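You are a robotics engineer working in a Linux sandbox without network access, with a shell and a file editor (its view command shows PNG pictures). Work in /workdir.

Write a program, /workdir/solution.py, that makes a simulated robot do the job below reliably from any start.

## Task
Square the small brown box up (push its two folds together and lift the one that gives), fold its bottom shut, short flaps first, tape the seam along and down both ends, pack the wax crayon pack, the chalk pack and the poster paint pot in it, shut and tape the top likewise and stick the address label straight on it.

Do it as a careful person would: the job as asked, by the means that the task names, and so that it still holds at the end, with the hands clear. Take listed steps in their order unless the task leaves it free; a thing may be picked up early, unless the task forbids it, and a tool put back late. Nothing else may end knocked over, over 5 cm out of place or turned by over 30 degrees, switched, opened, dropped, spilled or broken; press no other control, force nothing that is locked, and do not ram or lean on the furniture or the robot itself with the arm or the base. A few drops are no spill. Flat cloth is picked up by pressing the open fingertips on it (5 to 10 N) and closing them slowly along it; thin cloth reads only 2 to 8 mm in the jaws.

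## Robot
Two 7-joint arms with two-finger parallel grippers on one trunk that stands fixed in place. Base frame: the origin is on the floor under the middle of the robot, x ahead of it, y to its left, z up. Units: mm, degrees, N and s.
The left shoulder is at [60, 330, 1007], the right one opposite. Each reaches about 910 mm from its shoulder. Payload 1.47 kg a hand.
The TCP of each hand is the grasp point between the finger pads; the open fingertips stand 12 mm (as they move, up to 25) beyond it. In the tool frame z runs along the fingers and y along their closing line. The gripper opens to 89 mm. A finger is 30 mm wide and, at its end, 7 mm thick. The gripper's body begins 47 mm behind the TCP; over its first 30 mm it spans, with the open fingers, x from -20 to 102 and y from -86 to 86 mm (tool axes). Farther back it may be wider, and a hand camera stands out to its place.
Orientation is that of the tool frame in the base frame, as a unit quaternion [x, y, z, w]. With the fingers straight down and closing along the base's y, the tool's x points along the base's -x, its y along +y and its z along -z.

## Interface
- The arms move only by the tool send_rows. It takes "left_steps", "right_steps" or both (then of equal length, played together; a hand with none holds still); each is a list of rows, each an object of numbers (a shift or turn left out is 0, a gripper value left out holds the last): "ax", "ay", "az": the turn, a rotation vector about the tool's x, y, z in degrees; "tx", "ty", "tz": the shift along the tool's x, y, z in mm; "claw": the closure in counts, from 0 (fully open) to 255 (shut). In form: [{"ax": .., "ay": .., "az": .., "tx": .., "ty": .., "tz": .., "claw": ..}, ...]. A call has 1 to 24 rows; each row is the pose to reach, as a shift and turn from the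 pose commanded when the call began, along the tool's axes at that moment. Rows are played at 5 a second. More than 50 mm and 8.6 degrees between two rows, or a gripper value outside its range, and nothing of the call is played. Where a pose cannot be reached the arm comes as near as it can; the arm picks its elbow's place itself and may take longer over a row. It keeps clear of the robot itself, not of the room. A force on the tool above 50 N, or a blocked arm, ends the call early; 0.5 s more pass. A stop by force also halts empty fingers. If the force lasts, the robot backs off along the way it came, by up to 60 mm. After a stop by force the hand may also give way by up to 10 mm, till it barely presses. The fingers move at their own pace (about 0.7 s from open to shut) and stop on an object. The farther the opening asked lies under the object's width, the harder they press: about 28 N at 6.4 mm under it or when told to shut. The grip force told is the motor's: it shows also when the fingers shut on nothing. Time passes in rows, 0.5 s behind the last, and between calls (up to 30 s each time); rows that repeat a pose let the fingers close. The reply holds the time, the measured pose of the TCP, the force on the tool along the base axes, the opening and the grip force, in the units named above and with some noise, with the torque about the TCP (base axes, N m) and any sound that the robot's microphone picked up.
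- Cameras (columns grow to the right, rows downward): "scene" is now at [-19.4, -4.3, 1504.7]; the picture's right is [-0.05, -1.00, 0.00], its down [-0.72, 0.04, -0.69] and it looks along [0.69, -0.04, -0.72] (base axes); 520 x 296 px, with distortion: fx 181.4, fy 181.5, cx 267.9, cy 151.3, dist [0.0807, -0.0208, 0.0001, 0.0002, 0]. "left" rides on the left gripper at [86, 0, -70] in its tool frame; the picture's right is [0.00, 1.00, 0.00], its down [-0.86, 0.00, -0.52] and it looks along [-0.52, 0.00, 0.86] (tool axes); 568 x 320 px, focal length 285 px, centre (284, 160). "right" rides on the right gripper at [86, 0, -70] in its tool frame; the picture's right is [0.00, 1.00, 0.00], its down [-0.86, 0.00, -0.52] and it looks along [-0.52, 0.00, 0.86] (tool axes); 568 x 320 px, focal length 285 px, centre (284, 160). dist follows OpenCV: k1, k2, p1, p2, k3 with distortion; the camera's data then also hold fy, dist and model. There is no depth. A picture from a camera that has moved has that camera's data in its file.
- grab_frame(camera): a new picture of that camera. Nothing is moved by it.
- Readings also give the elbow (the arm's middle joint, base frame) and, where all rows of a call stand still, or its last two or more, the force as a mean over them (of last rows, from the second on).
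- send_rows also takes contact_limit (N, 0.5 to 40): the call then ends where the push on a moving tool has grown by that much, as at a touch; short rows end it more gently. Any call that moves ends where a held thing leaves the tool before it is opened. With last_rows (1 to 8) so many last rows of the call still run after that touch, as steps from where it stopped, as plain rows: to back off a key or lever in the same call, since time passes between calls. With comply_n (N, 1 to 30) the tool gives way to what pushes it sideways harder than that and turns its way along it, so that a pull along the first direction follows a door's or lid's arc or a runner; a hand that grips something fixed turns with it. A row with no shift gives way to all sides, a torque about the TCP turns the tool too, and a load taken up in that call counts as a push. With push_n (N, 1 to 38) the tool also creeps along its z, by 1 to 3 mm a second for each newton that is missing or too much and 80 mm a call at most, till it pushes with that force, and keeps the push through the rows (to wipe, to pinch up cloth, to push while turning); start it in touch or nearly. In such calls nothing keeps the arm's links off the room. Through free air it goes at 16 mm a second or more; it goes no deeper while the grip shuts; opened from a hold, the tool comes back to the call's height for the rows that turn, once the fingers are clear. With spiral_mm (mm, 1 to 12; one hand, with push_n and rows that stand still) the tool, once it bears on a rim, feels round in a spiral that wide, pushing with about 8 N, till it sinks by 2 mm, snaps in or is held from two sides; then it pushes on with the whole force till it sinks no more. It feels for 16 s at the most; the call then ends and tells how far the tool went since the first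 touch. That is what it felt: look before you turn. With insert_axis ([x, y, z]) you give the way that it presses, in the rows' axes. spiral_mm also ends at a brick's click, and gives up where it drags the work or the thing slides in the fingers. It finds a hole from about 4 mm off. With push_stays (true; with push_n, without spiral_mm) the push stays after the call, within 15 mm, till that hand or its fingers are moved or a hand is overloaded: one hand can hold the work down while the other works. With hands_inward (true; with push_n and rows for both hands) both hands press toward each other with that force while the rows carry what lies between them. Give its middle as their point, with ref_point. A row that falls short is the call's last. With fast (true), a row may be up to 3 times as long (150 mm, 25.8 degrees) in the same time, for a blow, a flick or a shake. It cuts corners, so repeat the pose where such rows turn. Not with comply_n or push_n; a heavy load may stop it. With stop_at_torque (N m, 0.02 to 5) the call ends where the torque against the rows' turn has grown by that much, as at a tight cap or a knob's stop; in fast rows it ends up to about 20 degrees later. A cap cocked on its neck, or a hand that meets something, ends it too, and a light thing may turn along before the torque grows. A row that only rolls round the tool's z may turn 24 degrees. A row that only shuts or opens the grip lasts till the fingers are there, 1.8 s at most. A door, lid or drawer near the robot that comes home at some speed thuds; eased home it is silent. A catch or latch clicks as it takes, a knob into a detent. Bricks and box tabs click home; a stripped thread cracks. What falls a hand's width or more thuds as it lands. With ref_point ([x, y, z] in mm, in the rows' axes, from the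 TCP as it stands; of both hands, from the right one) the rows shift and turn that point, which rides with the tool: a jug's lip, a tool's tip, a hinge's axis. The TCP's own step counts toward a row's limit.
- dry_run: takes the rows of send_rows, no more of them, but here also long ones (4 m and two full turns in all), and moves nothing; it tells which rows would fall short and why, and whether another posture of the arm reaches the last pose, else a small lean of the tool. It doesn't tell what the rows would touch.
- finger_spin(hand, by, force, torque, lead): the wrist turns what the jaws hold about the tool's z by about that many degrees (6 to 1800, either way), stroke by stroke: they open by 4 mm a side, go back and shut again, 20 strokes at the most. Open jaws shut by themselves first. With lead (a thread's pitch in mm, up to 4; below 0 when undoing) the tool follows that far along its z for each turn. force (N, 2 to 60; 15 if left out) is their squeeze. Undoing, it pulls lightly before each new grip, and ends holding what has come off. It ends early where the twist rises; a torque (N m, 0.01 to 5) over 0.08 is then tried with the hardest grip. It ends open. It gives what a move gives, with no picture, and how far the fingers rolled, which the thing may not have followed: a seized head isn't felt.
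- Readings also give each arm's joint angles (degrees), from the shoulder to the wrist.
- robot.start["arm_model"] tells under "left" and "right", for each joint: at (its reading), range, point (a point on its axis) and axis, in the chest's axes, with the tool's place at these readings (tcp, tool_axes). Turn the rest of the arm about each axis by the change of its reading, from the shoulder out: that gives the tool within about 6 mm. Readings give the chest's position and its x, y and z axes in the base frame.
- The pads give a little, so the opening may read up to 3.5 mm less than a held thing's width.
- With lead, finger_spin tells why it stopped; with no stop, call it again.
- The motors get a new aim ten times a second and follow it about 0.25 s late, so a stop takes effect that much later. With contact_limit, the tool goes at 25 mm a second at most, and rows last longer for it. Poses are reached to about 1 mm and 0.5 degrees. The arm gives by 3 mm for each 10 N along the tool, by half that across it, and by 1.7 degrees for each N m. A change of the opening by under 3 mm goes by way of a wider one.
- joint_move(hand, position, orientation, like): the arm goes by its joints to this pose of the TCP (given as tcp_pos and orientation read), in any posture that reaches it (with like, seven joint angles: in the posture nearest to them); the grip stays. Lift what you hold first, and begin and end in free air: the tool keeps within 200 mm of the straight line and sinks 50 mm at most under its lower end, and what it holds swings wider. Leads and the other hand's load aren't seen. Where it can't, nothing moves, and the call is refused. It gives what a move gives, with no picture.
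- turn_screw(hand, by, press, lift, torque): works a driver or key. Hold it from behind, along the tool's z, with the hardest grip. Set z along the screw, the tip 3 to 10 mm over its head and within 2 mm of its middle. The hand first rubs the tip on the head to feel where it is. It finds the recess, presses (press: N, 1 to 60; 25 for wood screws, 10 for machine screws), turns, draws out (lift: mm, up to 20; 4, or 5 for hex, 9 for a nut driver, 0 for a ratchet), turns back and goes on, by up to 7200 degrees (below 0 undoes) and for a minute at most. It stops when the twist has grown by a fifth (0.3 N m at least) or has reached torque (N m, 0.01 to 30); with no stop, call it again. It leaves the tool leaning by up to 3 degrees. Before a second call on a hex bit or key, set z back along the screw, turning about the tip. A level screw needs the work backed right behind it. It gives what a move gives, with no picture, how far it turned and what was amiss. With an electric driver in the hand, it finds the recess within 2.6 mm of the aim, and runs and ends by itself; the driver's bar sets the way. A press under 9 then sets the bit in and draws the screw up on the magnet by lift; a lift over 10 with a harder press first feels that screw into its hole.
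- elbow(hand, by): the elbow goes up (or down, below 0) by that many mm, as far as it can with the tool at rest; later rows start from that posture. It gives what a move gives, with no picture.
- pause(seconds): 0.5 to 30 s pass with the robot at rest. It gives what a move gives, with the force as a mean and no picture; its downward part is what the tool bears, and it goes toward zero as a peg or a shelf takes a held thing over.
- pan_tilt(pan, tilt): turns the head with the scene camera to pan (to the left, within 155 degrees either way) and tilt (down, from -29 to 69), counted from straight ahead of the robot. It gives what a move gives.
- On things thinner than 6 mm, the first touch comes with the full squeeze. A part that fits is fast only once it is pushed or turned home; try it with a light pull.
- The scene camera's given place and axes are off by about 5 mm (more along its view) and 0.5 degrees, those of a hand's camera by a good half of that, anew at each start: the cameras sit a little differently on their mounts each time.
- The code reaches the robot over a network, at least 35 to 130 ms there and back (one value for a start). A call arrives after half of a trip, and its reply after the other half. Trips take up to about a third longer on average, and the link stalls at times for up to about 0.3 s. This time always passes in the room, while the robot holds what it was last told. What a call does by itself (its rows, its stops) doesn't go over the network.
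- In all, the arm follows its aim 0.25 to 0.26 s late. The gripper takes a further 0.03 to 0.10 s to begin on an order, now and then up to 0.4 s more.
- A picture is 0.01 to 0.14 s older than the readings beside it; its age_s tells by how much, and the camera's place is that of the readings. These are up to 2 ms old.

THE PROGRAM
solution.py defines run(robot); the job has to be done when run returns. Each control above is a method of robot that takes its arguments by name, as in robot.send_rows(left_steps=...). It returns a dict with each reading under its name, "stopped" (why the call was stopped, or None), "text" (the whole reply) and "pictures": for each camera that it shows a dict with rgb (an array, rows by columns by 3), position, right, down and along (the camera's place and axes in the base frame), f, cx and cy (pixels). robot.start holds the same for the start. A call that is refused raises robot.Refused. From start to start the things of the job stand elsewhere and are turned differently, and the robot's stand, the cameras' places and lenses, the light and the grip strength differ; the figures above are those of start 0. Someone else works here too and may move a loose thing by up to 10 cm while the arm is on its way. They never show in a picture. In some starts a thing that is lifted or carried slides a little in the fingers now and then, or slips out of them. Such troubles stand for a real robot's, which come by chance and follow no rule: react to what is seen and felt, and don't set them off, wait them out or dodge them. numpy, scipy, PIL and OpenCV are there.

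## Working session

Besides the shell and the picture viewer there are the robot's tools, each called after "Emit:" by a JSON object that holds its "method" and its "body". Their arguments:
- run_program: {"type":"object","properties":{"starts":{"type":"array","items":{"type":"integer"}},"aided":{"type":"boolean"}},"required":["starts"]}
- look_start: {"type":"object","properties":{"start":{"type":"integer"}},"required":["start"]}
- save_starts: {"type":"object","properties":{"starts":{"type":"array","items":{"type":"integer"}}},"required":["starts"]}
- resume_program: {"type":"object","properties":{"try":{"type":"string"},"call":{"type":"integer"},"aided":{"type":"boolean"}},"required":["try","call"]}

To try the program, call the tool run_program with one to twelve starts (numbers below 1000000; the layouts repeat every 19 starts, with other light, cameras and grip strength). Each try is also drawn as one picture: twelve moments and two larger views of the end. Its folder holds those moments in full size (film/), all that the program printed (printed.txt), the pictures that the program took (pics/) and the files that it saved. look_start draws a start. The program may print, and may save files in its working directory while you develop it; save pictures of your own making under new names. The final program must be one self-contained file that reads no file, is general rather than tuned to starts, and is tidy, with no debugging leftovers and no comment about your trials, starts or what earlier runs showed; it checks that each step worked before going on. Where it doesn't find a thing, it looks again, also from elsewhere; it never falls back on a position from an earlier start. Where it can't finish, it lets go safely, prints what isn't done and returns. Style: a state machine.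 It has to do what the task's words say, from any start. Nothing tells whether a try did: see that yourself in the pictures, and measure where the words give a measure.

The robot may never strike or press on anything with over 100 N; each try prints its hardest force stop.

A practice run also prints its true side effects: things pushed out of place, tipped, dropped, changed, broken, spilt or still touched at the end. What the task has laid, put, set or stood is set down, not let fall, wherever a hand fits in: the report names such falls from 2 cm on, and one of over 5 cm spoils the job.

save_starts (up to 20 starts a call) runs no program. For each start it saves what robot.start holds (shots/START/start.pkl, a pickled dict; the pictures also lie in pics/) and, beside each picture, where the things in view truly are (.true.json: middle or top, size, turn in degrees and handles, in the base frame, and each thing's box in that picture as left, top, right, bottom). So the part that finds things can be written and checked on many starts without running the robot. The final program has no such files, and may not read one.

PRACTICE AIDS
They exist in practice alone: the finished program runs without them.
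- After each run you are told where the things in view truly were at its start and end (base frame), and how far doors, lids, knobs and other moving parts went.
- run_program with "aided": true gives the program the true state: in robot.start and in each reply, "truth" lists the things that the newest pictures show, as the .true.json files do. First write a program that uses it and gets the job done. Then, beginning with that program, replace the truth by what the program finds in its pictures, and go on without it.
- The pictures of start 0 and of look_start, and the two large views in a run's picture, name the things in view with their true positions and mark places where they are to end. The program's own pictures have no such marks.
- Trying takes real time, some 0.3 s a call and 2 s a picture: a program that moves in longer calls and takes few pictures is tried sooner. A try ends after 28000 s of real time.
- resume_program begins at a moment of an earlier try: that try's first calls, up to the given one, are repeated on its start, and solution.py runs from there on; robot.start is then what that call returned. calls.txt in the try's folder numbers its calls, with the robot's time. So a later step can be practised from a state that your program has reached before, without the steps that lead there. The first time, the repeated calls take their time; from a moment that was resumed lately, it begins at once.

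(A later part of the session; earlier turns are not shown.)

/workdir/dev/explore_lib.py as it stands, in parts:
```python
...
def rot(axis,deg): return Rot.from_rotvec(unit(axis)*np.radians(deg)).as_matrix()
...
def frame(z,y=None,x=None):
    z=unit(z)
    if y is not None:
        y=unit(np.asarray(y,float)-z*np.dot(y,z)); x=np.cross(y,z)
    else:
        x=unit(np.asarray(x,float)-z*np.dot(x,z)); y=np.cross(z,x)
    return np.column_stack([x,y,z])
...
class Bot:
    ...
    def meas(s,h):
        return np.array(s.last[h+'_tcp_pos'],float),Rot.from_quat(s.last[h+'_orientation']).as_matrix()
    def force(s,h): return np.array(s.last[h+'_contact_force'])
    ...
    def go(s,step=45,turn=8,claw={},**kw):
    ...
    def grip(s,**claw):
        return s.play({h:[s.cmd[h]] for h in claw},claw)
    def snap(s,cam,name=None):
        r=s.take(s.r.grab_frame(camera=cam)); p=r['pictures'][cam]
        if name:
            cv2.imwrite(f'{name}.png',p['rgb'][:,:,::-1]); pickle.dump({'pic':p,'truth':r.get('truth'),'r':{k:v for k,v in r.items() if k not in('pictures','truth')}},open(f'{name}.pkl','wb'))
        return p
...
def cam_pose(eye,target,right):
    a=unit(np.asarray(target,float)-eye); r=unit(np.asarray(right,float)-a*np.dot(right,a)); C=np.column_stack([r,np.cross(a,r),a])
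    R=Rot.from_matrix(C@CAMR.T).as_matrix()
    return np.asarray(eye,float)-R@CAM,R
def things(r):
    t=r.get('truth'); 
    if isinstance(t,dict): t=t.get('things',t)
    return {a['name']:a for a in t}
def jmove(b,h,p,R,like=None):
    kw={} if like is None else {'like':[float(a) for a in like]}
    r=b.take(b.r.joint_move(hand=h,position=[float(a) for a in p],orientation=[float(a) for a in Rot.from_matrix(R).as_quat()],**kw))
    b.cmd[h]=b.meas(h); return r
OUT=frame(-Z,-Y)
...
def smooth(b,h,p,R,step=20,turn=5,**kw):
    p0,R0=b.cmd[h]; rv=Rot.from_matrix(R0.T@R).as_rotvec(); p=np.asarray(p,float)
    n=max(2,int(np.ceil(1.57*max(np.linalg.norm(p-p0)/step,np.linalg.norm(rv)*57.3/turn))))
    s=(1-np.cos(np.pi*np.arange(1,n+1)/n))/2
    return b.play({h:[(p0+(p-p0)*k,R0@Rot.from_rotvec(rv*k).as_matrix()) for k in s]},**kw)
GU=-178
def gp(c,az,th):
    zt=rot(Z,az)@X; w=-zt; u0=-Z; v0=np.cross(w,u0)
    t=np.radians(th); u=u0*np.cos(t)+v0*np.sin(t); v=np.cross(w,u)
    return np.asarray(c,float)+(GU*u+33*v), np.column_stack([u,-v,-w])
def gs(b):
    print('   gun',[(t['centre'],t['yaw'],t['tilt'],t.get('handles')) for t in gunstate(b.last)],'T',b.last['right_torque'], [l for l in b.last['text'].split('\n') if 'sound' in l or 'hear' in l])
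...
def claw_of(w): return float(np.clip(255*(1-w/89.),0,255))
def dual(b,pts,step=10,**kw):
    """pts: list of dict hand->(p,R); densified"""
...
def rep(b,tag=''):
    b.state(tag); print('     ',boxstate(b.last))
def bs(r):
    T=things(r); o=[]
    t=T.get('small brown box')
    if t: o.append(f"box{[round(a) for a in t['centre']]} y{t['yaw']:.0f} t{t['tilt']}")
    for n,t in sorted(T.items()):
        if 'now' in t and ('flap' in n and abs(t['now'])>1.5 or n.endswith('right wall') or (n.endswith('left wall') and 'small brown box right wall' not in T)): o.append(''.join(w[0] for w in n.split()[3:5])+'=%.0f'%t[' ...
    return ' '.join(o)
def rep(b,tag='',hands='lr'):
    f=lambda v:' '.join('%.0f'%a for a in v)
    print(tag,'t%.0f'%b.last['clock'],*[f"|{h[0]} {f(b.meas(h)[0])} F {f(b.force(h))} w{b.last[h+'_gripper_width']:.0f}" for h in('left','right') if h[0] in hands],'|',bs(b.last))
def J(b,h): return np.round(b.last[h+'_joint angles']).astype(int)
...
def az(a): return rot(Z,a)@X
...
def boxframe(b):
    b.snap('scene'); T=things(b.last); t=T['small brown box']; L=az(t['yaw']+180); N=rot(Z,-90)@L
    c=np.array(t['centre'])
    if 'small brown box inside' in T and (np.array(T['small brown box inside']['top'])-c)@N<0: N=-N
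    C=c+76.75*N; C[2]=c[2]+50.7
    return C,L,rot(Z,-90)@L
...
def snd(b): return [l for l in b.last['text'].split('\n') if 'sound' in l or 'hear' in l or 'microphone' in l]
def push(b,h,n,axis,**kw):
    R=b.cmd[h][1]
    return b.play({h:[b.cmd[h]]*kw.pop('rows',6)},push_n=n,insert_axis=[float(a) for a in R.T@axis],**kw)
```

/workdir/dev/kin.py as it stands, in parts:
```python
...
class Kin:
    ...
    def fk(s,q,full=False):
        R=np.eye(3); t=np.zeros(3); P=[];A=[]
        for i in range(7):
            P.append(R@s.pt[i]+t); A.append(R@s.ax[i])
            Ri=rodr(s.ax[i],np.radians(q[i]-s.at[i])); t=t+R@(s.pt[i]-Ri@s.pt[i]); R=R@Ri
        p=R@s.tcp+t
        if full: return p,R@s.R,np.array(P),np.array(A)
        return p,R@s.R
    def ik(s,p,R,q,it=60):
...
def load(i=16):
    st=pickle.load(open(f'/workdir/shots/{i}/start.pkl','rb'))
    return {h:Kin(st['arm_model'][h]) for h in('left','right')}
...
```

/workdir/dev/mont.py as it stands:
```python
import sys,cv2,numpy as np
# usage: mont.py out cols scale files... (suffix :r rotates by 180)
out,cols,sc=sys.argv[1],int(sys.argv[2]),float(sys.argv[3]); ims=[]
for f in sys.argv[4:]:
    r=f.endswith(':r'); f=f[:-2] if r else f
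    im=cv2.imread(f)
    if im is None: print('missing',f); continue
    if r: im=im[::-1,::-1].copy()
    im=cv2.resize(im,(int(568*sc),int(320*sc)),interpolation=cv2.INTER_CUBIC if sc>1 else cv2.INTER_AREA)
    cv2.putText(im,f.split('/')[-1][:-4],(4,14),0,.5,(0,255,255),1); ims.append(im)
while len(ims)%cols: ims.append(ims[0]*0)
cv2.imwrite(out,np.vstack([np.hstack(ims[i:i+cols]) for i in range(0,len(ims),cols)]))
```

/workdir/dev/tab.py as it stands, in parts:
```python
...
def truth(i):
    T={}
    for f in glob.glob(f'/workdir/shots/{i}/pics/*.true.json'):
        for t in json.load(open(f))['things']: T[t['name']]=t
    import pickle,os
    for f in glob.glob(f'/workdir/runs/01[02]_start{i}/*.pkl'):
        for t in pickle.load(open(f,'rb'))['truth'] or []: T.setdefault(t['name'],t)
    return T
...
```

View /workdir/m.png

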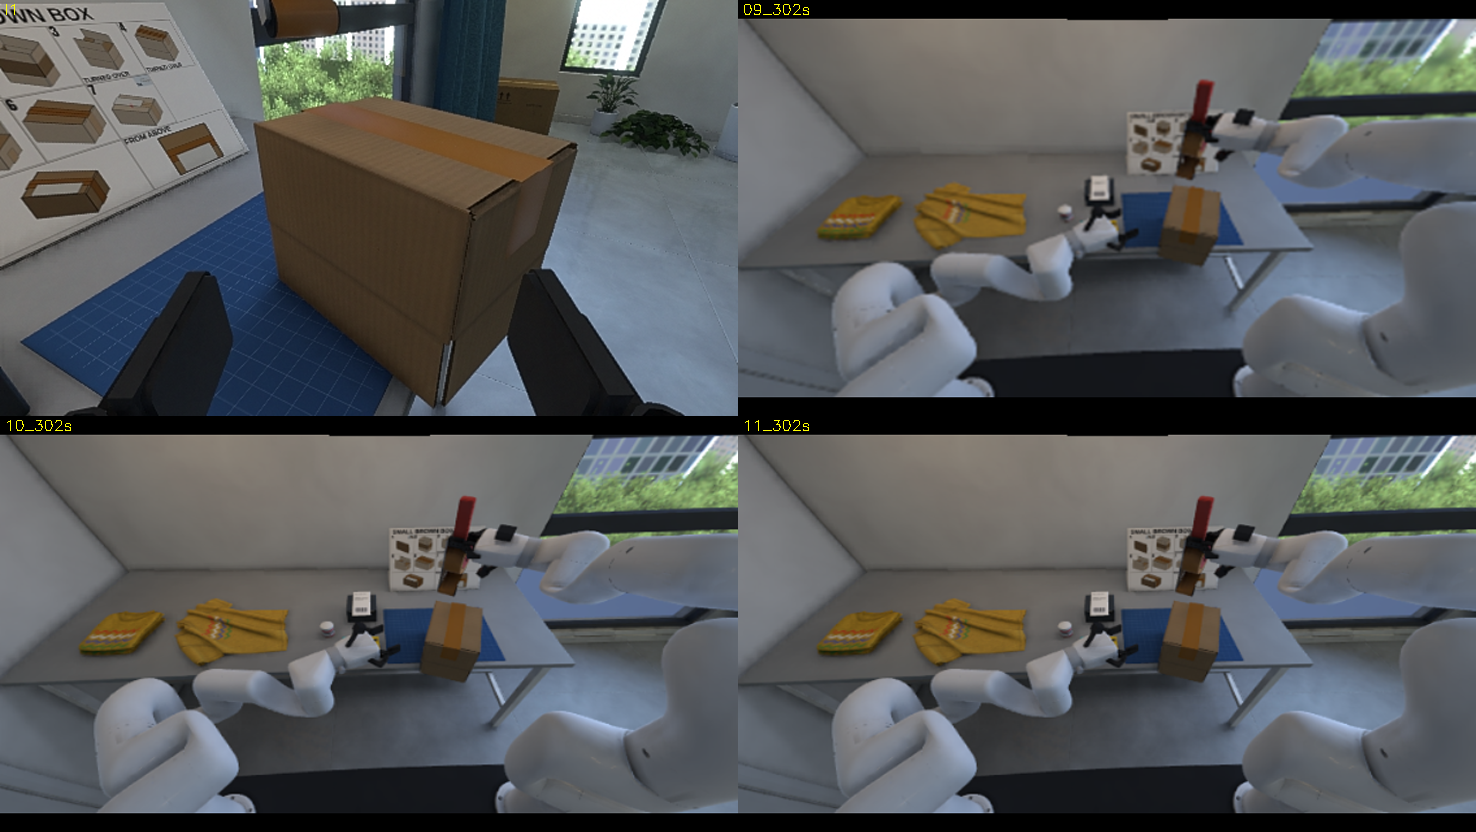

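```bash
cd /workdir && grep -n " 280\.\| 281\." runs/026_start16/calls.txt; cat > dev/e21.py <<'EOF'
def run(robot):
    b=Bot(robot); C,L,N=boxframe(b); a=np.degrees(np.arctan2(N[1],N[0])); C[2]=911
    G=lambda s,z,th:gp(C+s*L+z*Z,a,th)
    def show(tag):
        p,R=b.meas('right'); c=p-GU*R[:,0]+33*R[:,1]; f=b.force('right')
        print(tag,'t%.1f'%b.last['clock'],'s%.1f n%.1f z%.1f'%((c-C)@L,(c-C)@N,(c-C)[2]),'F %.1f %.1f %.1f'%(f@L,f@N,f[2]),'w',b.last['right_gripper_width'],bs(b.last)[:18],snd(b))
        return (c-C)@L
    s=show('start'); z=-53
    for th in(55,48,44,40,36,32,28):
        t=np.radians(th); bl=-11.3*np.sin(t)+26.1*np.cos(t)
        b.go(right=G(s+max(0,bl-12)-.5,z,th),step=8,turn=3); show('tilt%d'%th)
        if 'snap' in b.last['text']: break
    if 'snap' not in b.last['text']:
        for dz in(10,20,30):
            b.go(right=G(s+bl-12,z-dz,40),step=5); show('down')
        for d in range(15,150,15):
            b.go(right=G(s+bl-12+d,z-30,40),step=8); show('away')
            if 'snap' in b.last['text']: break
    b.go(right=G(170,40,30),step=15); show('away')
    b.go(right=G(0,80,10),step=25); show('away')
    p,R=b.cmd['left']; b.go(left=(p+90*Z+50*N+100*L,R),step=15)
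    b.go(left=cam_pose(C+320*L+60*N+140*Z,C+100*L-30*Z,rot(Z,-15)@-N),claw={'left':0}); b.snap('left','l1')
EOF
cat dev/explore_lib.py dev/e21.py > solution.py
```

```text
157:157 280.1 s send_rows
158:158 281.5 s send_rows
```

Emit:
{"method": "resume_program", "body": {"try": "runs/026_start16", "call": 157, "aided": true}}

```text
start 16: the program ran to its end; ended at 296 s after 10 calls; force stops 0; side effects: parcel gun is still touched; picture: runs/027_start16/film.png
truly, at the start (base frame, mm): small brown box middle [673.0, -185.0, 734.0], turned -90.0 degrees; wax crayon pack middle [598.0, 2.0, 741.0], turned -87.0 degrees; small brown box inside top [628.0, -185.0, 810.0], turned -90.0 degrees; chalk pack middle [593.0, 90.0, 748.0], turned -94.0 degrees; poster paint pot middle [687.0, 173.0, 758.0], turned -54.0 degrees; address label middle [803.0, 40.0, 805.0], turned -90.0 degrees; small brown box front bottom flap middle [584.0, -185.0, 734.0], turned to 0.0 degrees (shut 90.0, open 0.0); small brown box left bottom flap middle [588.0, -150.0, 740.0], turned to 0.0 degrees (shut 90.0, open 0.0); small brown box back bottom flap middle [584.0, -335.0, 743.0], turned to 0.0 degrees (shut 90.0, open 0.0); small brown box left wall middle [673.0, -150.0, 740.0], turned to 2.0 degrees (shut 90.0, open 0.0); label feeder middle [804.0, 40.0, 767.0], turned -90.0 degrees; small brown box back wall middle [673.0, -335.0, 743.0], turned to 178.0 degrees (shut 90.0, open 0.0)
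truly, at the end (base frame, mm): small brown box middle [581.0, -279.0, 858.0], turned -31.0 degrees; small brown box inside top [621.0, -214.0, 903.0], turned -31.0 degrees; chalk pack middle [593.0, 90.0, 748.0], turned -94.0 degrees; poster paint pot middle [687.0, 173.0, 758.0], turned -54.0 degrees; address label middle [803.0, 40.0, 805.0], turned -90.0 degrees; red tape gun middle [656.0, -248.0, 1140.0], turned -33.0 degrees; small brown box left wall middle [526.0, -156.0, 858.0], turned to 89.5 degrees (shut 90.0, open 0.0); small brown box left bottom flap middle [558.0, -176.0, 905.0], turned to 90.0 degrees (shut 90.0, open 0.0); small brown box left top flap middle [526.0, -156.0, 774.0], turned to -0.0 degrees (shut 90.0, open 0.0); small brown box back bottom flap middle [642.0, -181.0, 909.0], turned to 90.3 degrees (shut 90.0, open 0.0); small brown box front bottom flap middle [601.0, -247.0, 909.0], turned to 90.2 degrees (shut 90.0, open 0.0); small brown box back wall middle [662.0, -149.0, 858.0], turned to 90.5 degrees (shut 90.0, open 0.0); small brown box back top flap middle [661.0, -149.0, 770.0], turned to 1.6 degrees (shut 90.0, open 0.0); small brown box front top flap middle [581.0, -279.0, 770.0], turned to 0.5 degrees (shut 90.0, open 0.0); label feeder middle [804.0, 40.0, 767.0], turned -90.0 degrees
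truly, parts that move: small brown box front bottom flap turns from 90 (shut) to 0 (open) degrees: 0 at the start, 0 to 90.3 on the way, 90.2 at the end; small brown box left bottom flap turns from 90 (shut) to 0 (open) degrees: 0 at the start, 0 to 90 on the way, 90 at the end; small brown box back bottom flap turns from 90 (shut) to 0 (open) degrees: 0 at the start, 0 to 90.3 on the way, 90.3 at the end; small brown box left wall turns from 90 (shut) to 0 (open) degrees: 2 at the start, 2 to 89.6 on the way, 89.5 at the end; small brown box back wall turns from 90 (shut) to 0 (open) degrees: 178 at the start, 90.4 to 178 on the way, 90.5 at the end; small brown box right bottom flap turns from 90 (shut) to 0 (open) degrees: 90 at the start, 90 to 90 on the way, 90 at the end; small brown box back top flap turns from 90 (shut) to 0 (open) degrees: -0.1 at the start, -0.2 to 1.6 on the way, 1.6 at the end; small brown box left top flap turns from 90 (shut) to 0 (open) degrees: -0 at the start, -0 to -0 on the way, -0 at the end
start t280.0 s126.1 n-1.4 z-52.3 F 3.6 0.6 -4.1 w 22.1 box[594, -301, 858 []
tilt55 t282.0 s125.5 n-0.3 z-52.7 F 3.1 -0.4 -3.2 w 22.1 box[594, -301, 858 []
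tilt48 t283.2 s125.4 n-1.4 z-53.0 F 1.4 0.0 -4.3 w 22.1 box[594, -301, 858 []
tilt44 t284.3 s125.2 n0.4 z-52.4 F 2.3 0.2 -4.9 w 22.1 box[594, -301, 858 []
tilt40 t285.4 s125.9 n-0.2 z-52.6 F 2.7 0.1 -4.6 w 22.1 box[594, -301, 858 ['heard: snap']
away t287.7 s168.5 n-0.5 z41.7 F 0.3 -0.3 -4.6 w 22.1 box[594, -301, 858 []
away t290.4 s-1.8 n0.5 z83.1 F 0.1 -0.4 -3.7 w 22.1 box[594, -301, 858 []
```

```bash
cd /workdir && python dev/mont.py m.png 1 1.6 runs/027_start16/l1.png; python - <<'EOF'
import sys; sys.path.insert(0,'dev')
from tab import *
for i in range(19):
    T=truth(i); b=T['small brown box']; c=np.array(b['centre'][:2]); y=np.radians(b['yaw']); e=np.array([np.cos(y),np.sin(y)])
    f=lambda n:'%4d %4d %4d'%(*T[n]['centre'][:2],T[n]['yaw'])
    print('%2d'%i,'A %d %4d'%tuple(c-110*e),'y%4d'%b['yaw'],'| cr',f('wax crayon pack'),'| ch',f('chalk pack'),'| pot',f('poster paint pot')[:9],'| lab',f('address label'),'| gun',f('red tape gun'))
EOF
python dev/kin.py | tail -22
```

```text
 0 A 700  -78 y -94 | cr  578   16  -89 | ch  627  155   70 | pot  742  216 | lab  848   35  -92 | gun  708 -544    6
 1 A 661 -183 y -93 | cr  592  -68   75 | ch  578   50   -8 | pot  554  138 | lab  806  -21  -72 | gun  703 -668   11
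 2 A 686  -74 y -85 | cr  560  -35   94 | ch  580   71  134 | pot  569  198 | lab  858   16 -108 | gun  768 -568    7
 3 A 640  -79 y -89 | cr  640  253   77 | ch  619  123  -59 | pot  714  -24 | lab  843   58  -90 | gun  735 -565   10
 4 A 587 -181 y -59 | cr  555   53  115 | ch  743  209  -41 | pot  639  -38 | lab  685   70  -91 | gun  706 -617    0
 5 A 772 -101 y-122 | cr  602   27   25 | ch  625  203 -165 | pot  777  191 | lab  797   54  -80 | gun  753 -559   21
 6 A 646 -127 y -88 | cr  640   20  -79 | ch  605  132 -140 | pot  592  230 | lab  803   42  -78 | gun  769 -567   12
 7 A 644  -83 y -80 | cr  692   10  -84 | ch  654  100   76 | pot  763  204 | lab  875   45  -94 | gun  779 -549   20
 8 A 693  -89 y -99 | cr  585   63   53 | ch  708   87  180 | pot  683  223 | lab  838   50  -92 | gun  764 -553   12
 9 A 667 -187 y-103 | cr  599  -77 -131 | ch  576   17  -90 | pot  671  133 | lab  847  -72 -122 | gun  785 -664   21
10 A 673  -75 y -90 | cr  663  132 -177 | ch  573  219  -21 | pot  577   93 | lab  803   40  -90 | gun  707 -551   10
11 A 630 -176 y -90 | cr  596  -10  -16 | ch  814  188   86 | pot  598  110 | lab  784   43 -103 | gun  710 -622    6
12 A 665  -31 y -93 | cr  598   72 -107 | ch  630  157  -91 | pot  747  219 | lab  774   92  -84 | gun  706 -477   11
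13 A 656  -92 y -88 | cr  671   -2  104 | ch  711   86 -102 | pot  874  241 | lab  845   47 -102 | gun  731 -536    9
14 A 590 -152 y -81 | cr  569  -52  108 | ch  553   38  103 | pot  732  137 | lab  711   -1  -94 | gun  692 -607    1
15 A 653   -3 y -86 | cr  584  279  -85 | ch  609  133  157 | pot  708  299 | lab  796  143  -79 | gun  739 -446   14
right
[ -41.  -330.1 1889.3]
[[-1.  0.  0.]
 [-0. -1. -0.]
 [ 0. -0.  1.]]
[[  60.  -330.  1007. ]
 [  60.  -330.  1007. ]
 [  60.  -330.  1300. ]
 [ 112.5 -330.  1300. ]
 [  35.  -330.1 1642.5]
 [  35.  -330.1 1642.5]
 [ -41.  -330.1 1739.5]]
[[ 0.  0.  1.]
 [-0.  1.  0.]
 [ 0.  0.  1.]
 [-0.  1.  0.]
 [ 0. -0.  1.]
 [-0.  1.  0.]
 [ 0. -0.  1.]]
(array([ 408.3, -217.1, 1074.5]), array([[-1., -0.,  0.],
       [-0.,  1.,  0.],
       [-0.,  0., -1.]]))Traceback (most recent call last):
  File "<stdin>", line 6, in <module>
  File "<stdin>", line 5, in <lambda>
KeyError: 'red tape gun'
```

View /workdir/m.png

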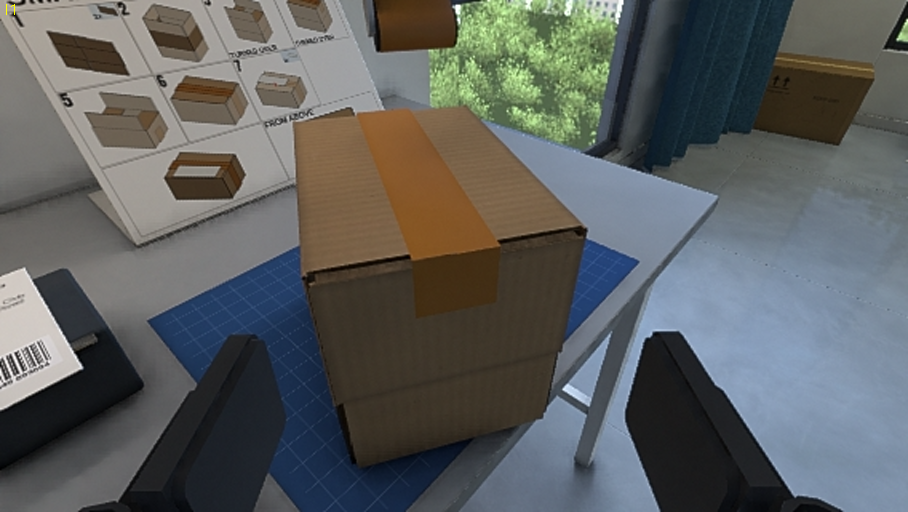

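```bash
cd /workdir && cat dev/vis.py | head -30; python - <<'EOF'
import sys,pickle; sys.path.insert(0,'dev')
import numpy as np
from explore_lib import *
def meas(run,pts,sc):
    d=pickle.load(open(f'runs/{run}/l1.pkl','rb')); p=d['pic']; T={t['name']:t for t in d['truth']}
    w=T['small brown box left wall']; print(w, list(p.keys()))
    yaw={'027_start16':-31,'026_start16':-19}[run]; L=az(yaw+180); N=rot(Z,-90)@L
    c=np.array(w['centre'])+1.75*L
    for u,v in pts:
        r=np.array(p['along'])+np.array(p['right'])*(u/sc-p['cx'])/p['f']+np.array(p['down'])*(v/sc-p['cy'])/p['f']; o=np.array(p['position'])
        q=o+r*((c-o)@L)/(r@L); print('n %.1f z %.1f'%((q-c)@N,q[2]))
meas('027_start16',[(412,258),(499,246),(417,316),(497,303),(306,273),(586,229)],1.6)
meas('026_start16',[(516,183),(551,162),(509,252),(542,225)],1.3)
from tab import truth
for i in(17,18):
    T=truth(i); b=T['small brown box']; c=np.array(b['centre'][:2]); y=np.radians(b['yaw']); e=np.array([np.cos(y),np.sin(y)])
    f=lambda n:'%4d %4d %4d'%(*T[n]['centre'][:2],T[n]['yaw'])
    print('%2d'%i,'A %d %4d'%tuple(c-110*e),'y%4d'%b['yaw'],'| cr',f('wax crayon pack'),'| ch',f('chalk pack'),'| pot',f('poster paint pot')[:9],'| lab',f('address label'),'| gun',f('red tape gun'))
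EOF
python dev/mont.py m.png 4 0.8 runs/010_start{0,1,2,4,5,9,11}/r1.png runs/012_start{14,15,17,18,13}/r1.png
```

```text
import numpy as np, cv2, pickle
np.set_printoptions(precision=1,suppress=True,linewidth=160)
def L(n): return pickle.load(open(n+'.pkl','rb'))
def proj(p,P):
    d=np.asarray(P,float)-p['position']; z=d@p['along']
    x,y=(d@p['right'])/z,(d@p['down'])/z
    if 'dist' in p:
        r=x*x+y*y; k=1+p['dist'][0]*r+p['dist'][1]*r*r; x,y=x*k,y*k
    return np.stack([p['cx']+p['f']*x,p['cy']+p['f']*y],-1)
def ray(p,u,v):
    return p['along']+p['right']*(u-p['cx'])/p['f']+p['down']*(v-p['cy'])/p['f']
def onz(p,u,v,z):
    d=ray(p,u,v); return p['position']+d*(z-p['position'][2])/d[2]
def ortho(p,z,x0,x1,y0,y1,s):
    xs=np.arange(x1,x0,-1/s); ys=np.arange(y1,y0,-1/s)
    P=np.stack([*np.meshgrid(xs,ys,indexing='ij'),np.full((len(xs),len(ys)),z)],-1)
    uv=(proj(p,P)-.5).astype(np.float32)
    im=cv2.remap(p['rgb'][:,:,::-1],uv[...,0],uv[...,1],cv2.INTER_CUBIC)
    im=np.clip(im*1.5,0,255).astype(np.uint8)
    st=20 if s<5 else 10
    for x in range(int(np.ceil(x0/st))*st+st,int(x1),st):
        r=int((x1-x)*s); im[r,::4]=(0,255,0); cv2.putText(im,str(x),(0,r-2),0,.4,(0,255,255))
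    for y in range(int(np.ceil(y0/st))*st+st,int(y1),st):
        c=int((y1-y)*s); im[::4,c]=(0,255,0); cv2.putText(im,str(y),(c,10),0,.35,(0,255,255))
    return im
{'name': 'small brown box left wall', 'centre': [526.0, -156.0, 858.0], 'moves': 'turns', 'axis': [0.0, 0.0, 1.0], 'pivot': [567.0, -93.0, 858.0], 'now': 89.5, 'shut_open': [90.0, 0.0]} ['position', 'right', 'down', 'along', 'f', 'cx', 'cy', 'age_s', 'rgb']
n 24.1 z 915.6
n -22.8 z 913.7
n 23.2 z 875.1
n -24.5 z 872.5
n 75.2 z 917.6
n -74.5 z 914.9
{'name': 'small brown box left wall', 'centre': [448.0, -227.0, 858.0], 'moves': 'turns', 'axis': [0.0, 0.0, 1.0], 'pivot': [475.0, -157.0, 858.0], 'now': 89.6, 'shut_open': [90.0, 0.0]} ['position', 'right', 'down', 'along', 'f', 'cx', 'cy', 'age_s', 'rgb']
n 35.6 z 917.3
n -16.0 z 915.8
n 19.7 z 859.4
n -35.9 z 856.9
17 A 615 -214 y -89 | cr  626 -103  -88 | ch  595   -4  179 | pot  692  190 | lab  842  -54 -101 | gun  694 -665   10
18 A 663 -113 y -94 | cr  641   18  108 | ch  621  142   13 | pot  755  158 | lab  819   34 -110 | gun  697 -578   10
```

View /workdir/m.png

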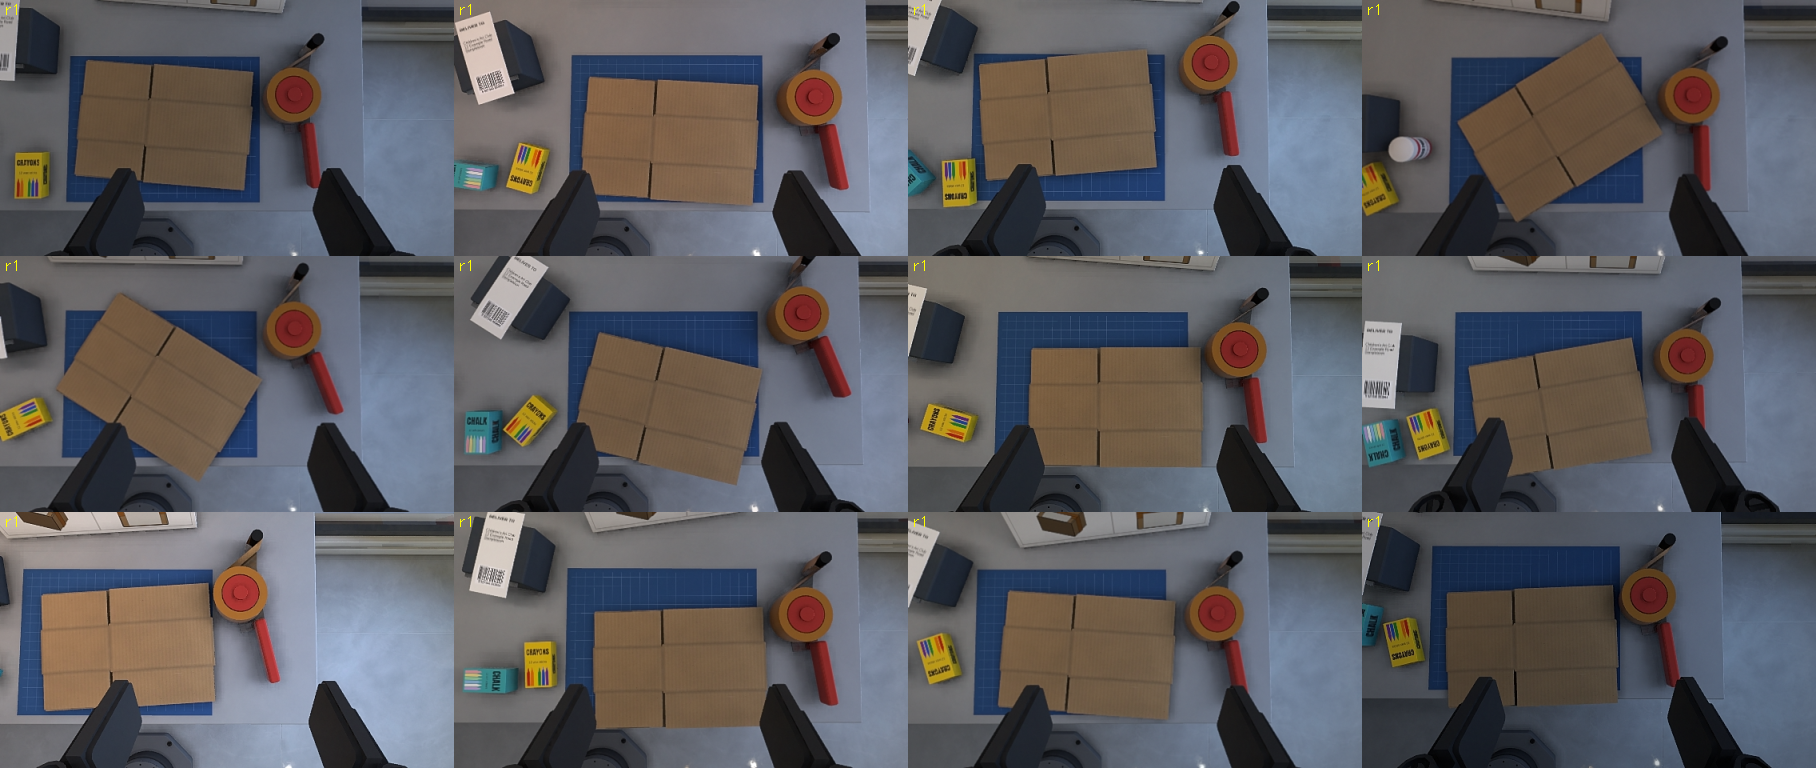

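```bash
cd /workdir && tail -6 runs/027_start16/calls.txt; python - <<'EOF'
import sys; sys.path.insert(0,'dev')
from explore_lib import *
from kin import load
K=load()
def track(k,poses,q):
    out=[]
    for p,R in poses:
        q,e=k.ik(p,R,q); out.append((np.round(q).astype(int),round(e)))
    return out
a=59;N=az(a);L=az(a+90);C=np.array([633,-235,0.])
def flip(t):
    M=rot(-L,t); c=C+Z*(732+90+35*np.sin(np.radians(t))**.5)
    return c+M@(100*L-76.75*N-52*Z), M@frame(-L,x=-Z)
rng=np.random.default_rng(0)
res=[]
for i in range(40):
    q0=rng.uniform([-170,-100,-170,20,-170,-80,-170],[170,100,170,160,170,170,170])
    q,e=K['left'].ik(*flip(0),q0,150)
    if e>1: continue
    o=track(K['left'],[flip(t) for t in range(0,181,10)],q)
    if max(e for _,e in o)<2:
        Q=np.array([q for q,_ in o]); m=np.minimum(Q-K['left'].rng[:,0],K['left'].rng[:,1]-Q).min()
        el=K['left'].fk(Q[0],True)[2][3]
        res.append((m,Q[0],Q[-1],np.round(el)))
for r in sorted(res,key=lambda r:-r[0])[:8]: print(*r)
EOF
```

```text
162 285.4 s send_rows
163 287.7 s send_rows
164 290.4 s send_rows
165 293.0 s send_rows
166 296.0 s send_rows
167 296.1 s grab_frame
22.0 [  72   60  -14   94 -141   61   -7] [ 105   77  -69  109 -152   38 -131] [ 158.   68. 1109.]
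22.0 [  73   60  -14   93 -141   61   -7] [ 106   78  -69  109 -152   38 -130] [ 154.   67. 1109.]
21.0 [  67   59   -8   94 -144   64  -10] [ 102   69  -64  110 -152   42 -139] [ 175.   77. 1113.]
16.0 [ 40 101  53  61  -3 -75 129] [ 54  61 -10 104  19 -73   4] [249. 117. 920.]
14.0 [ 62  88   5  64  33 -69 161] [ 90  85 -60 110  28 -57  54] [194.  68. 965.]
12.0 [ 63  88   2  64  35 -68 163] [ 92  88 -63 110  28 -55  57] [192.  67. 965.]
6.0 [  44   61   19   96 -158   74  -25] [  77   43  -34  114 -158   56 -169] [ 250.  123. 1106.]
4.0 [  28   68   37   97 -169   78  -37] [  74   42  -31  114 -159   57 -171] [ 299.  167. 1078.]
```

```bash
cd /workdir && cat > dev/ikscan.py <<'EOF'
import sys; sys.path.insert(0,'/workdir/dev')
from explore_lib import *
from kin import load
K=load()
def track(k,poses,q):
    out=[]
    for p,R in poses:
        q,e=k.ik(p,R,q); out.append((q,e))
    return out
def scan(h,poses,n=40,top=5):
    rng=np.random.default_rng(0); res=[]; k=K[h]
    for i in range(n):
        q0=rng.uniform([-170,-100,-170,20,-170,-80,-170],[170,100,170,160,170,170,170])
        q,e=k.ik(*poses[0],q0,150)
        if e>1: continue
        o=track(k,poses,q)
        if max(e for _,e in o)<2:
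            Q=np.array([q for q,_ in o]); m=np.minimum(Q-k.rng[:,0],k.rng[:,1]-Q).min()
            res.append((round(m),Q[0].round().astype(int),Q[-1].round().astype(int),k.fk(Q[0],True)[2][3].round(),'min|j6| %d'%np.abs(Q[:,5]).min()))
    for r in sorted(res,key=lambda r:-r[0])[:top]: print(*r)
    if not res: print('none')
EOF
python - <<'EOF'
import sys; sys.path.insert(0,'dev')
from ikscan import *
a=59;N=az(a);L=az(a+90);C=np.array([633,-235,0.])
def flip(t):
    M=rot(L,t); c=C+Z*(732+90+45*np.sin(np.radians(t))**.5)
    return c+M@(100*L-76.75*N-52*Z), M@frame(-L,x=-Z)
scan('left',[flip(t) for t in range(0,180,10)],80,10)
EOF
```

```text
11 [  77   61  -20   93 -138   58   -4] [  41   32    4  116 -164   59  159] [ 139.   60. 1103.] min|j6| 52
10 [  72   60  -14   94 -141   61   -7] [  34   33   12  116 -165   60  156] [ 157.   68. 1109.] min|j6| 53
10 [  73   60  -14   93 -141   61   -7] [  35   32   11  116 -165   60  156] [ 155.   67. 1109.] min|j6| 53
10 [  88   66  -33   92 -132   51    3] [  55   33  -10  115 -162   57  165] [ 100.   45. 1084.] min|j6| 48
9 [  67   59   -8   94 -144   64  -10] [  27   33   19  116 -166   61  153] [ 174.   76. 1113.] min|j6| 55
9 [ 100  109  -63   76   77  -33 -156] [ 58  56 -14 107  20 -70  -6] [ 57.  57. 887.] min|j6| 32
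7 [ 112  109  -84   84 -105    9   33] [  60   33  -15  115 -161   56  168] [  5.  56. 906.] min|j6| 8
6 [ 102  112  -67   76   79  -30 -153] [ 59  57 -15 107  21 -69  -4] [ 51.  63. 876.] min|j6| 29
6 [ -79 -110  116   76   77  -32 -155] [-121  -57  166  107   21  -70   -5] [ 55.  59. 884.] min|j6| 31
5 [ -68 -111   94   83 -103    7   34] [-119  -33  164  115 -161   56  168] [  6.  59. 897.] min|j6| 6
```

```bash
cd /workdir && cat >> dev/explore_lib.py <<'EOF'
def putgun(b,roller,yaw):
    Rg=rot(Z,yaw)@OUT; u,v=rot(Z,yaw)@X,rot(Z,yaw)@Y; g=np.array(roller)+GU*u+33*v
    smooth(b,'right',[660,-420,1060],rot(u,70)@Rg,30,7)
    smooth(b,'right',g+[0,0,70],rot(u,15)@Rg,25,6)
    smooth(b,'right',g+[0,0,8],Rg,10,3)
    b.go(right=(g-[0,0,10],Rg),step=5,contact_limit=6); rep(b,'gun down','r'); gs(b)
    b.grip(right=140); b.go(right=(g+[0,0,200],Rg)); b.snap('right'); gs(b)
def up(b,h,d): b.go(**{h:(b.cmd[h][0]+d*Z,b.cmd[h][1])},step=25)
EOF
cat > dev/e22.py <<'EOF'
def run(robot):
    b=Bot(robot); up(b,'left',40); up(b,'left',60)
    b.go(left=(np.array([450,50,1050.]),b.cmd['left'][1]))
    putgun(b,[854,-575.3,759],10)
    C,L,N=boxframe(b); C[2]=0; rep(b)
    def flip(t,back=0):
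        M=rot(L,t); c=C+Z*(732+90+45*max(0,np.sin(np.radians(t)))**.5)
        return c+M@((100+back)*L-76.75*N-52*Z), M@frame(-L,x=-Z)
    RH=frame(-Z,x=-L)
    b.go(right=(C+Z*1020-10*L,RH),claw={'right':255}); b.go(right=(C+Z*941-10*L,RH)); push(b,'right',14,-Z,push_stays=True,rows=8); rep(b,'hold')
    p,R=flip(0,90)
    jmove(b,'left',p+100*Z,R,[75,85,-20,90,45,-50,-160]); print(J(b,'left'))
    b.go(left=(p,R),claw={'left':claw_of(26)}); b.snap('left','l0')
    b.go(left=flip(0,42),step=20); rep(b,'near','l')
    b.go(left=flip(0,20),step=5); rep(b,'in','l')
    b.go(left=flip(0,0),step=5); rep(b,'in','l')
    b.grip(left=255); rep(b,'pinch','l')
    up(b,'right',30); b.go(right=(np.array([560,-520,1050.]),RH))
    for ts in((2,6,15,30),(45,60,75,90),(105,120,135,150),(165,172)):
        dual(b,[dict(left=flip(t)) for t in ts],step=15); b.snap('scene'); rep(b,ts[-1],'l'); print(J(b,'left'),b.last['left_torque'])
    p,R=flip(180); b.go(left=(p+12*Z,R),step=8); b.go(left=(p-10*Z,R),step=5,contact_limit=3); rep(b,'down','l')
    b.grip(left=claw_of(18)); rep(b,'open','l'); p=b.cmd['left'][0]
    b.go(left=(p+70*L,R),step=10); rep(b,'off','l'); b.go(left=(p+120*L+100*Z,R))
    b.go(right=cam_pose(C+1180*Z,C+700*Z,-Y),claw={'right':0}); b.snap('right','r0'); rep(b)
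    for n,t in things(b.last).items():
        if n in('small brown box','small brown box inside'): print(t)
EOF
cat dev/explore_lib.py dev/e22.py > solution.py
```

```text
(no output)
```

Emit:
{"method": "resume_program", "body": {"try": "runs/027_start16", "call": 164, "aided": true}}

```text
start 16: the program ran to its end; ended at 353 s after 38 calls; force stops 1, the hardest at 56 N; side effects: none; picture: runs/028_start16/film.png
truly, at the start (base frame, mm): small brown box middle [673.0, -185.0, 734.0], turned -90.0 degrees; wax crayon pack middle [598.0, 2.0, 741.0], turned -87.0 degrees; small brown box inside top [628.0, -185.0, 810.0], turned -90.0 degrees; chalk pack middle [593.0, 90.0, 748.0], turned -94.0 degrees; poster paint pot middle [687.0, 173.0, 758.0], turned -54.0 degrees; address label middle [803.0, 40.0, 805.0], turned -90.0 degrees; small brown box front bottom flap middle [584.0, -185.0, 734.0], turned to 0.0 degrees (shut 90.0, open 0.0); small brown box left bottom flap middle [588.0, -150.0, 740.0], turned to 0.0 degrees (shut 90.0, open 0.0); small brown box back bottom flap middle [584.0, -335.0, 743.0], turned to 0.0 degrees (shut 90.0, open 0.0); small brown box left wall middle [673.0, -150.0, 740.0], turned to 2.0 degrees (shut 90.0, open 0.0); label feeder middle [804.0, 40.0, 767.0], turned -90.0 degrees; small brown box back wall middle [673.0, -335.0, 743.0], turned to 178.0 degrees (shut 90.0, open 0.0)
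truly, at the end (base frame, mm): small brown box middle [614.0, -300.0, 858.0], turned -32.0 degrees; wax crayon pack middle [598.0, 2.0, 741.0], turned -87.0 degrees; small brown box inside top [654.0, -235.0, 903.0], turned -32.0 degrees; chalk pack middle [593.0, 90.0, 748.0], turned -94.0 degrees; poster paint pot middle [687.0, 173.0, 758.0], turned -54.0 degrees; address label middle [803.0, 40.0, 805.0], turned -90.0 degrees; small brown box front bottom flap middle [633.0, -268.0, 909.0], turned to 90.3 degrees (shut 90.0, open 0.0); small brown box left bottom flap middle [591.0, -197.0, 905.0], turned to 90.0 degrees (shut 90.0, open 0.0); small brown box back bottom flap middle [675.0, -202.0, 909.0], turned to 90.3 degrees (shut 90.0, open 0.0); small brown box right bottom flap middle [717.0, -274.0, 905.0], turned to 90.0 degrees (shut 90.0, open 0.0); small brown box left wall middle [559.0, -177.0, 858.0], turned to 89.6 degrees (shut 90.0, open 0.0); small brown box back wall middle [695.0, -170.0, 858.0], turned to 90.4 degrees (shut 90.0, open 0.0); small brown box right wall middle [750.0, -294.0, 858.0], turned to 89.6 degrees (shut 90.0, open 0.0); small brown box left top flap middle [560.0, -177.0, 774.0], turned to 1.3 degrees (shut 90.0, open 0.0); small brown box front top flap middle [613.0, -301.0, 770.0], turned to -0.3 degrees (shut 90.0, open 0.0); small brown box right top flap middle [749.0, -294.0, 774.0], turned to 0.0 degrees (shut 90.0, open 0.0)
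truly, parts that move: small brown box front bottom flap turns from 90 (shut) to 0 (open) degrees: 0 at the start, 0 to 90.3 on the way, 90.3 at the end; small brown box left bottom flap turns from 90 (shut) to 0 (open) degrees: 0 at the start, 0 to 90 on the way, 90 at the end; small brown box back bottom flap turns from 90 (shut) to 0 (open) degrees: 0 at the start, 0 to 90.3 on the way, 90.3 at the end; small brown box left wall turns from 90 (shut) to 0 (open) degrees: 2 at the start, 2 to 89.6 on the way, 89.6 at the end; small brown box back wall turns from 90 (shut) to 0 (open) degrees: 178 at the start, 90.4 to 178 on the way, 90.4 at the end; small brown box right bottom flap turns from 90 (shut) to 0 (open) degrees: 90 at the start, 90 to 90 on the way, 90 at the end; small brown box back top flap turns from 90 (shut) to 0 (open) degrees: -0.1 at the start, -0.8 to 0.4 on the way, 0.2 at the end; small brown box left top flap turns from 90 (shut) to 0 (open) degrees: -0 at the start, -0 to 11.1 on the way, 1.3 at the end
 | box[590, -301, 858] y-32 t90 bb=90 fb=90 lw=90 rb=90
   gun [([691.0, -405.0, 1052.0], 4.0, 68, [[597.0, -418.0, 1047.0]])] T [-0.04, 0.28, -0.02] []
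SHORT right ['right hand out of reach, approached as far as the arm can: row 1 (row 1: the arm is stretched; short by 19.0 mm and 8.0 degrees)']
   gun [([701.0, -409.0, 1022.0], 3.0, 74, [[619.0, -420.0, 1068.0]])] T [-0.03, 0.29, 0.01] []
 t308 |l 451 51 1050 F 0 0 -1 w0 |r 652 -415 1039 F -1 0 -0 w42 | box[590, -301, 858] y-32 t90 bb=90 fb=90 lb=90 lw=90 rb=90
hold t315 |l 451 51 1050 F -0 0 -0 w0 |r 642 -240 943 F -5 1 9 w22 | box[587, -297, 859] y-32 t90 bb=90 fb=90 lb=90 lw=90 rb=90
[-10 101  75 125 162  86 -84]
near t322 |l 470 -225 770 F -0 -0 0 w26 | box[587, -297, 858] y-32 t90 bb=90 fb=90 lb=90 lt=2 rb=90 rw=90
in t324 |l 484 -237 770 F -5 4 2 w27 | box[596, -306, 858] y-29 t90 bb=90 fb=90 lb=90 lt=11 rb=90 rw=90
in t326 |l 498 -250 769 F -7 3 3 w28 | box[609, -314, 858] y-24 t90 bb=90 fb=90 lb=90 lt=11 rb=90 rw=90
STOP stopped in row 1 (left hand): the held thing left the tool; the commanded p
pinch t328 |l 497 -251 769 F -1 -1 -1 w0 | box[614, -309, 858] y-26 t90 bb=90 fb=90 lb=90 lt=2 rb=90 rw=90
30 t334 |l 498 -261 848 F 0 0 -0 w0 | box[626, -310, 858] y-26 t90 bb=90 fb=90 lb=90 rb=90 rw=90
[  0 106  80 102 160  73 -53] [0.02, 0.01, -0.01]
90 t338 |l 519 -228 944 F -0 0 0 w0 | box[627, -306, 858] y-28 t90 bb=90 fb=90 rb=90 rw=90
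[ -8 106  90 111 167  70  -6] [-0.01, -0.01, -0.04]
150 t341 |l 567 -149 937 F 0 0 0 w0 | box[627, -306, 858] y-28 t90 bb=90 fb=90 rb=90 rw=90
[-23 104  87 116 168  62  57] [0.0, -0.02, 0.05]
172 t343 |l 580 -125 924 F -3 0 28 w0 | box[633, -294, 859] y-28 t90 bb=90 fb=90 ft=-2 rb=90 rw=90
[-27 103  83 116 163  58  84] [-0.37, -0.4, -0.02]
STOP stopped in row 4 (left hand): the force on the tool passed its limit at 56 
down t345 |l 583 -119 926 F 1 -0 3 w0 | box[633, -292, 870] y-28 t95 bb=90 fb=90 rb=90 rw=90
open t346 |l 582 -119 926 F -0 -0 2 w18 | box[630, -299, 862] y-28 t91 bb=90 fb=90 rb=90 rw=90
off t349 |l 524 -82 926 F 0 -0 -0 w18 | box[614, -300, 858] y-32 t90 bb=90 fb=90 rb=90 rw=90
 t353 |l 483 -55 1026 F -0 -1 0 w18 |r 596 -237 1066 F -1 -0 1 w89 | box[614, -300, 858] y-32 t90 bb=90 fb=90 lb=90 rb=90 rw=90
{'name': 'small brown box', 'centre': [614.0, -300.0, 858.0], 'size': [220.0, 101.0, 4.0], 'yaw': -32.0, 'tilt': 90, 'foot_top_z': [808.0, 909.0]}
{'name': 'small brown box inside', 'top': [654.0, -235.0, 903.0], 'size': [208.0, 138.0], 'yaw': -32.0}
```

```bash
cd /workdir && head -8 runs/028_start16/printed.txt | cut -c1-260; python dev/mont.py m.png 3 1 runs/028_start16/film/0[0-5]*.png
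```

```text
SHORT left ['left hand out of reach, approached as far as the arm can: row 1 (row 1: the arm is stretched; short by 19.0 mm and 0.0 degrees)']
SHORT right ['right hand out of reach, approached as far as the arm can: row 3 (row 3: the arm is stretched; short by 9.0 mm and 2.0 degrees)']
SHORT right ['right hand out of reach, approached as far as the arm can: row 6 (row 6: the arm is stretched; short by 3.0 mm and 1.0 degrees)']
SHORT right ['right hand out of reach, approached as far as the arm can: row 4 (row 4: the arm is stretched; short by 5.0 mm and 1.0 degrees)']
gun down t306 |r 653 -415 1041 F -0 0 -5 w22 | box[590, -301, 858] y-32 t90 bb=90 fb=90 lw=90 rb=90
   gun [([691.0, -405.0, 1052.0], 4.0, 68, [[597.0, -418.0, 1047.0]])] T [-0.04, 0.28, -0.02] []
SHORT right ['right hand out of reach, approached as far as the arm can: row 1 (row 1: the arm is stretched; short by 19.0 mm and 8.0 degrees)']
   gun [([701.0, -409.0, 1022.0], 3.0, 74, [[619.0, -420.0, 1068.0]])] T [-0.03, 0.29, 0.01] []
```

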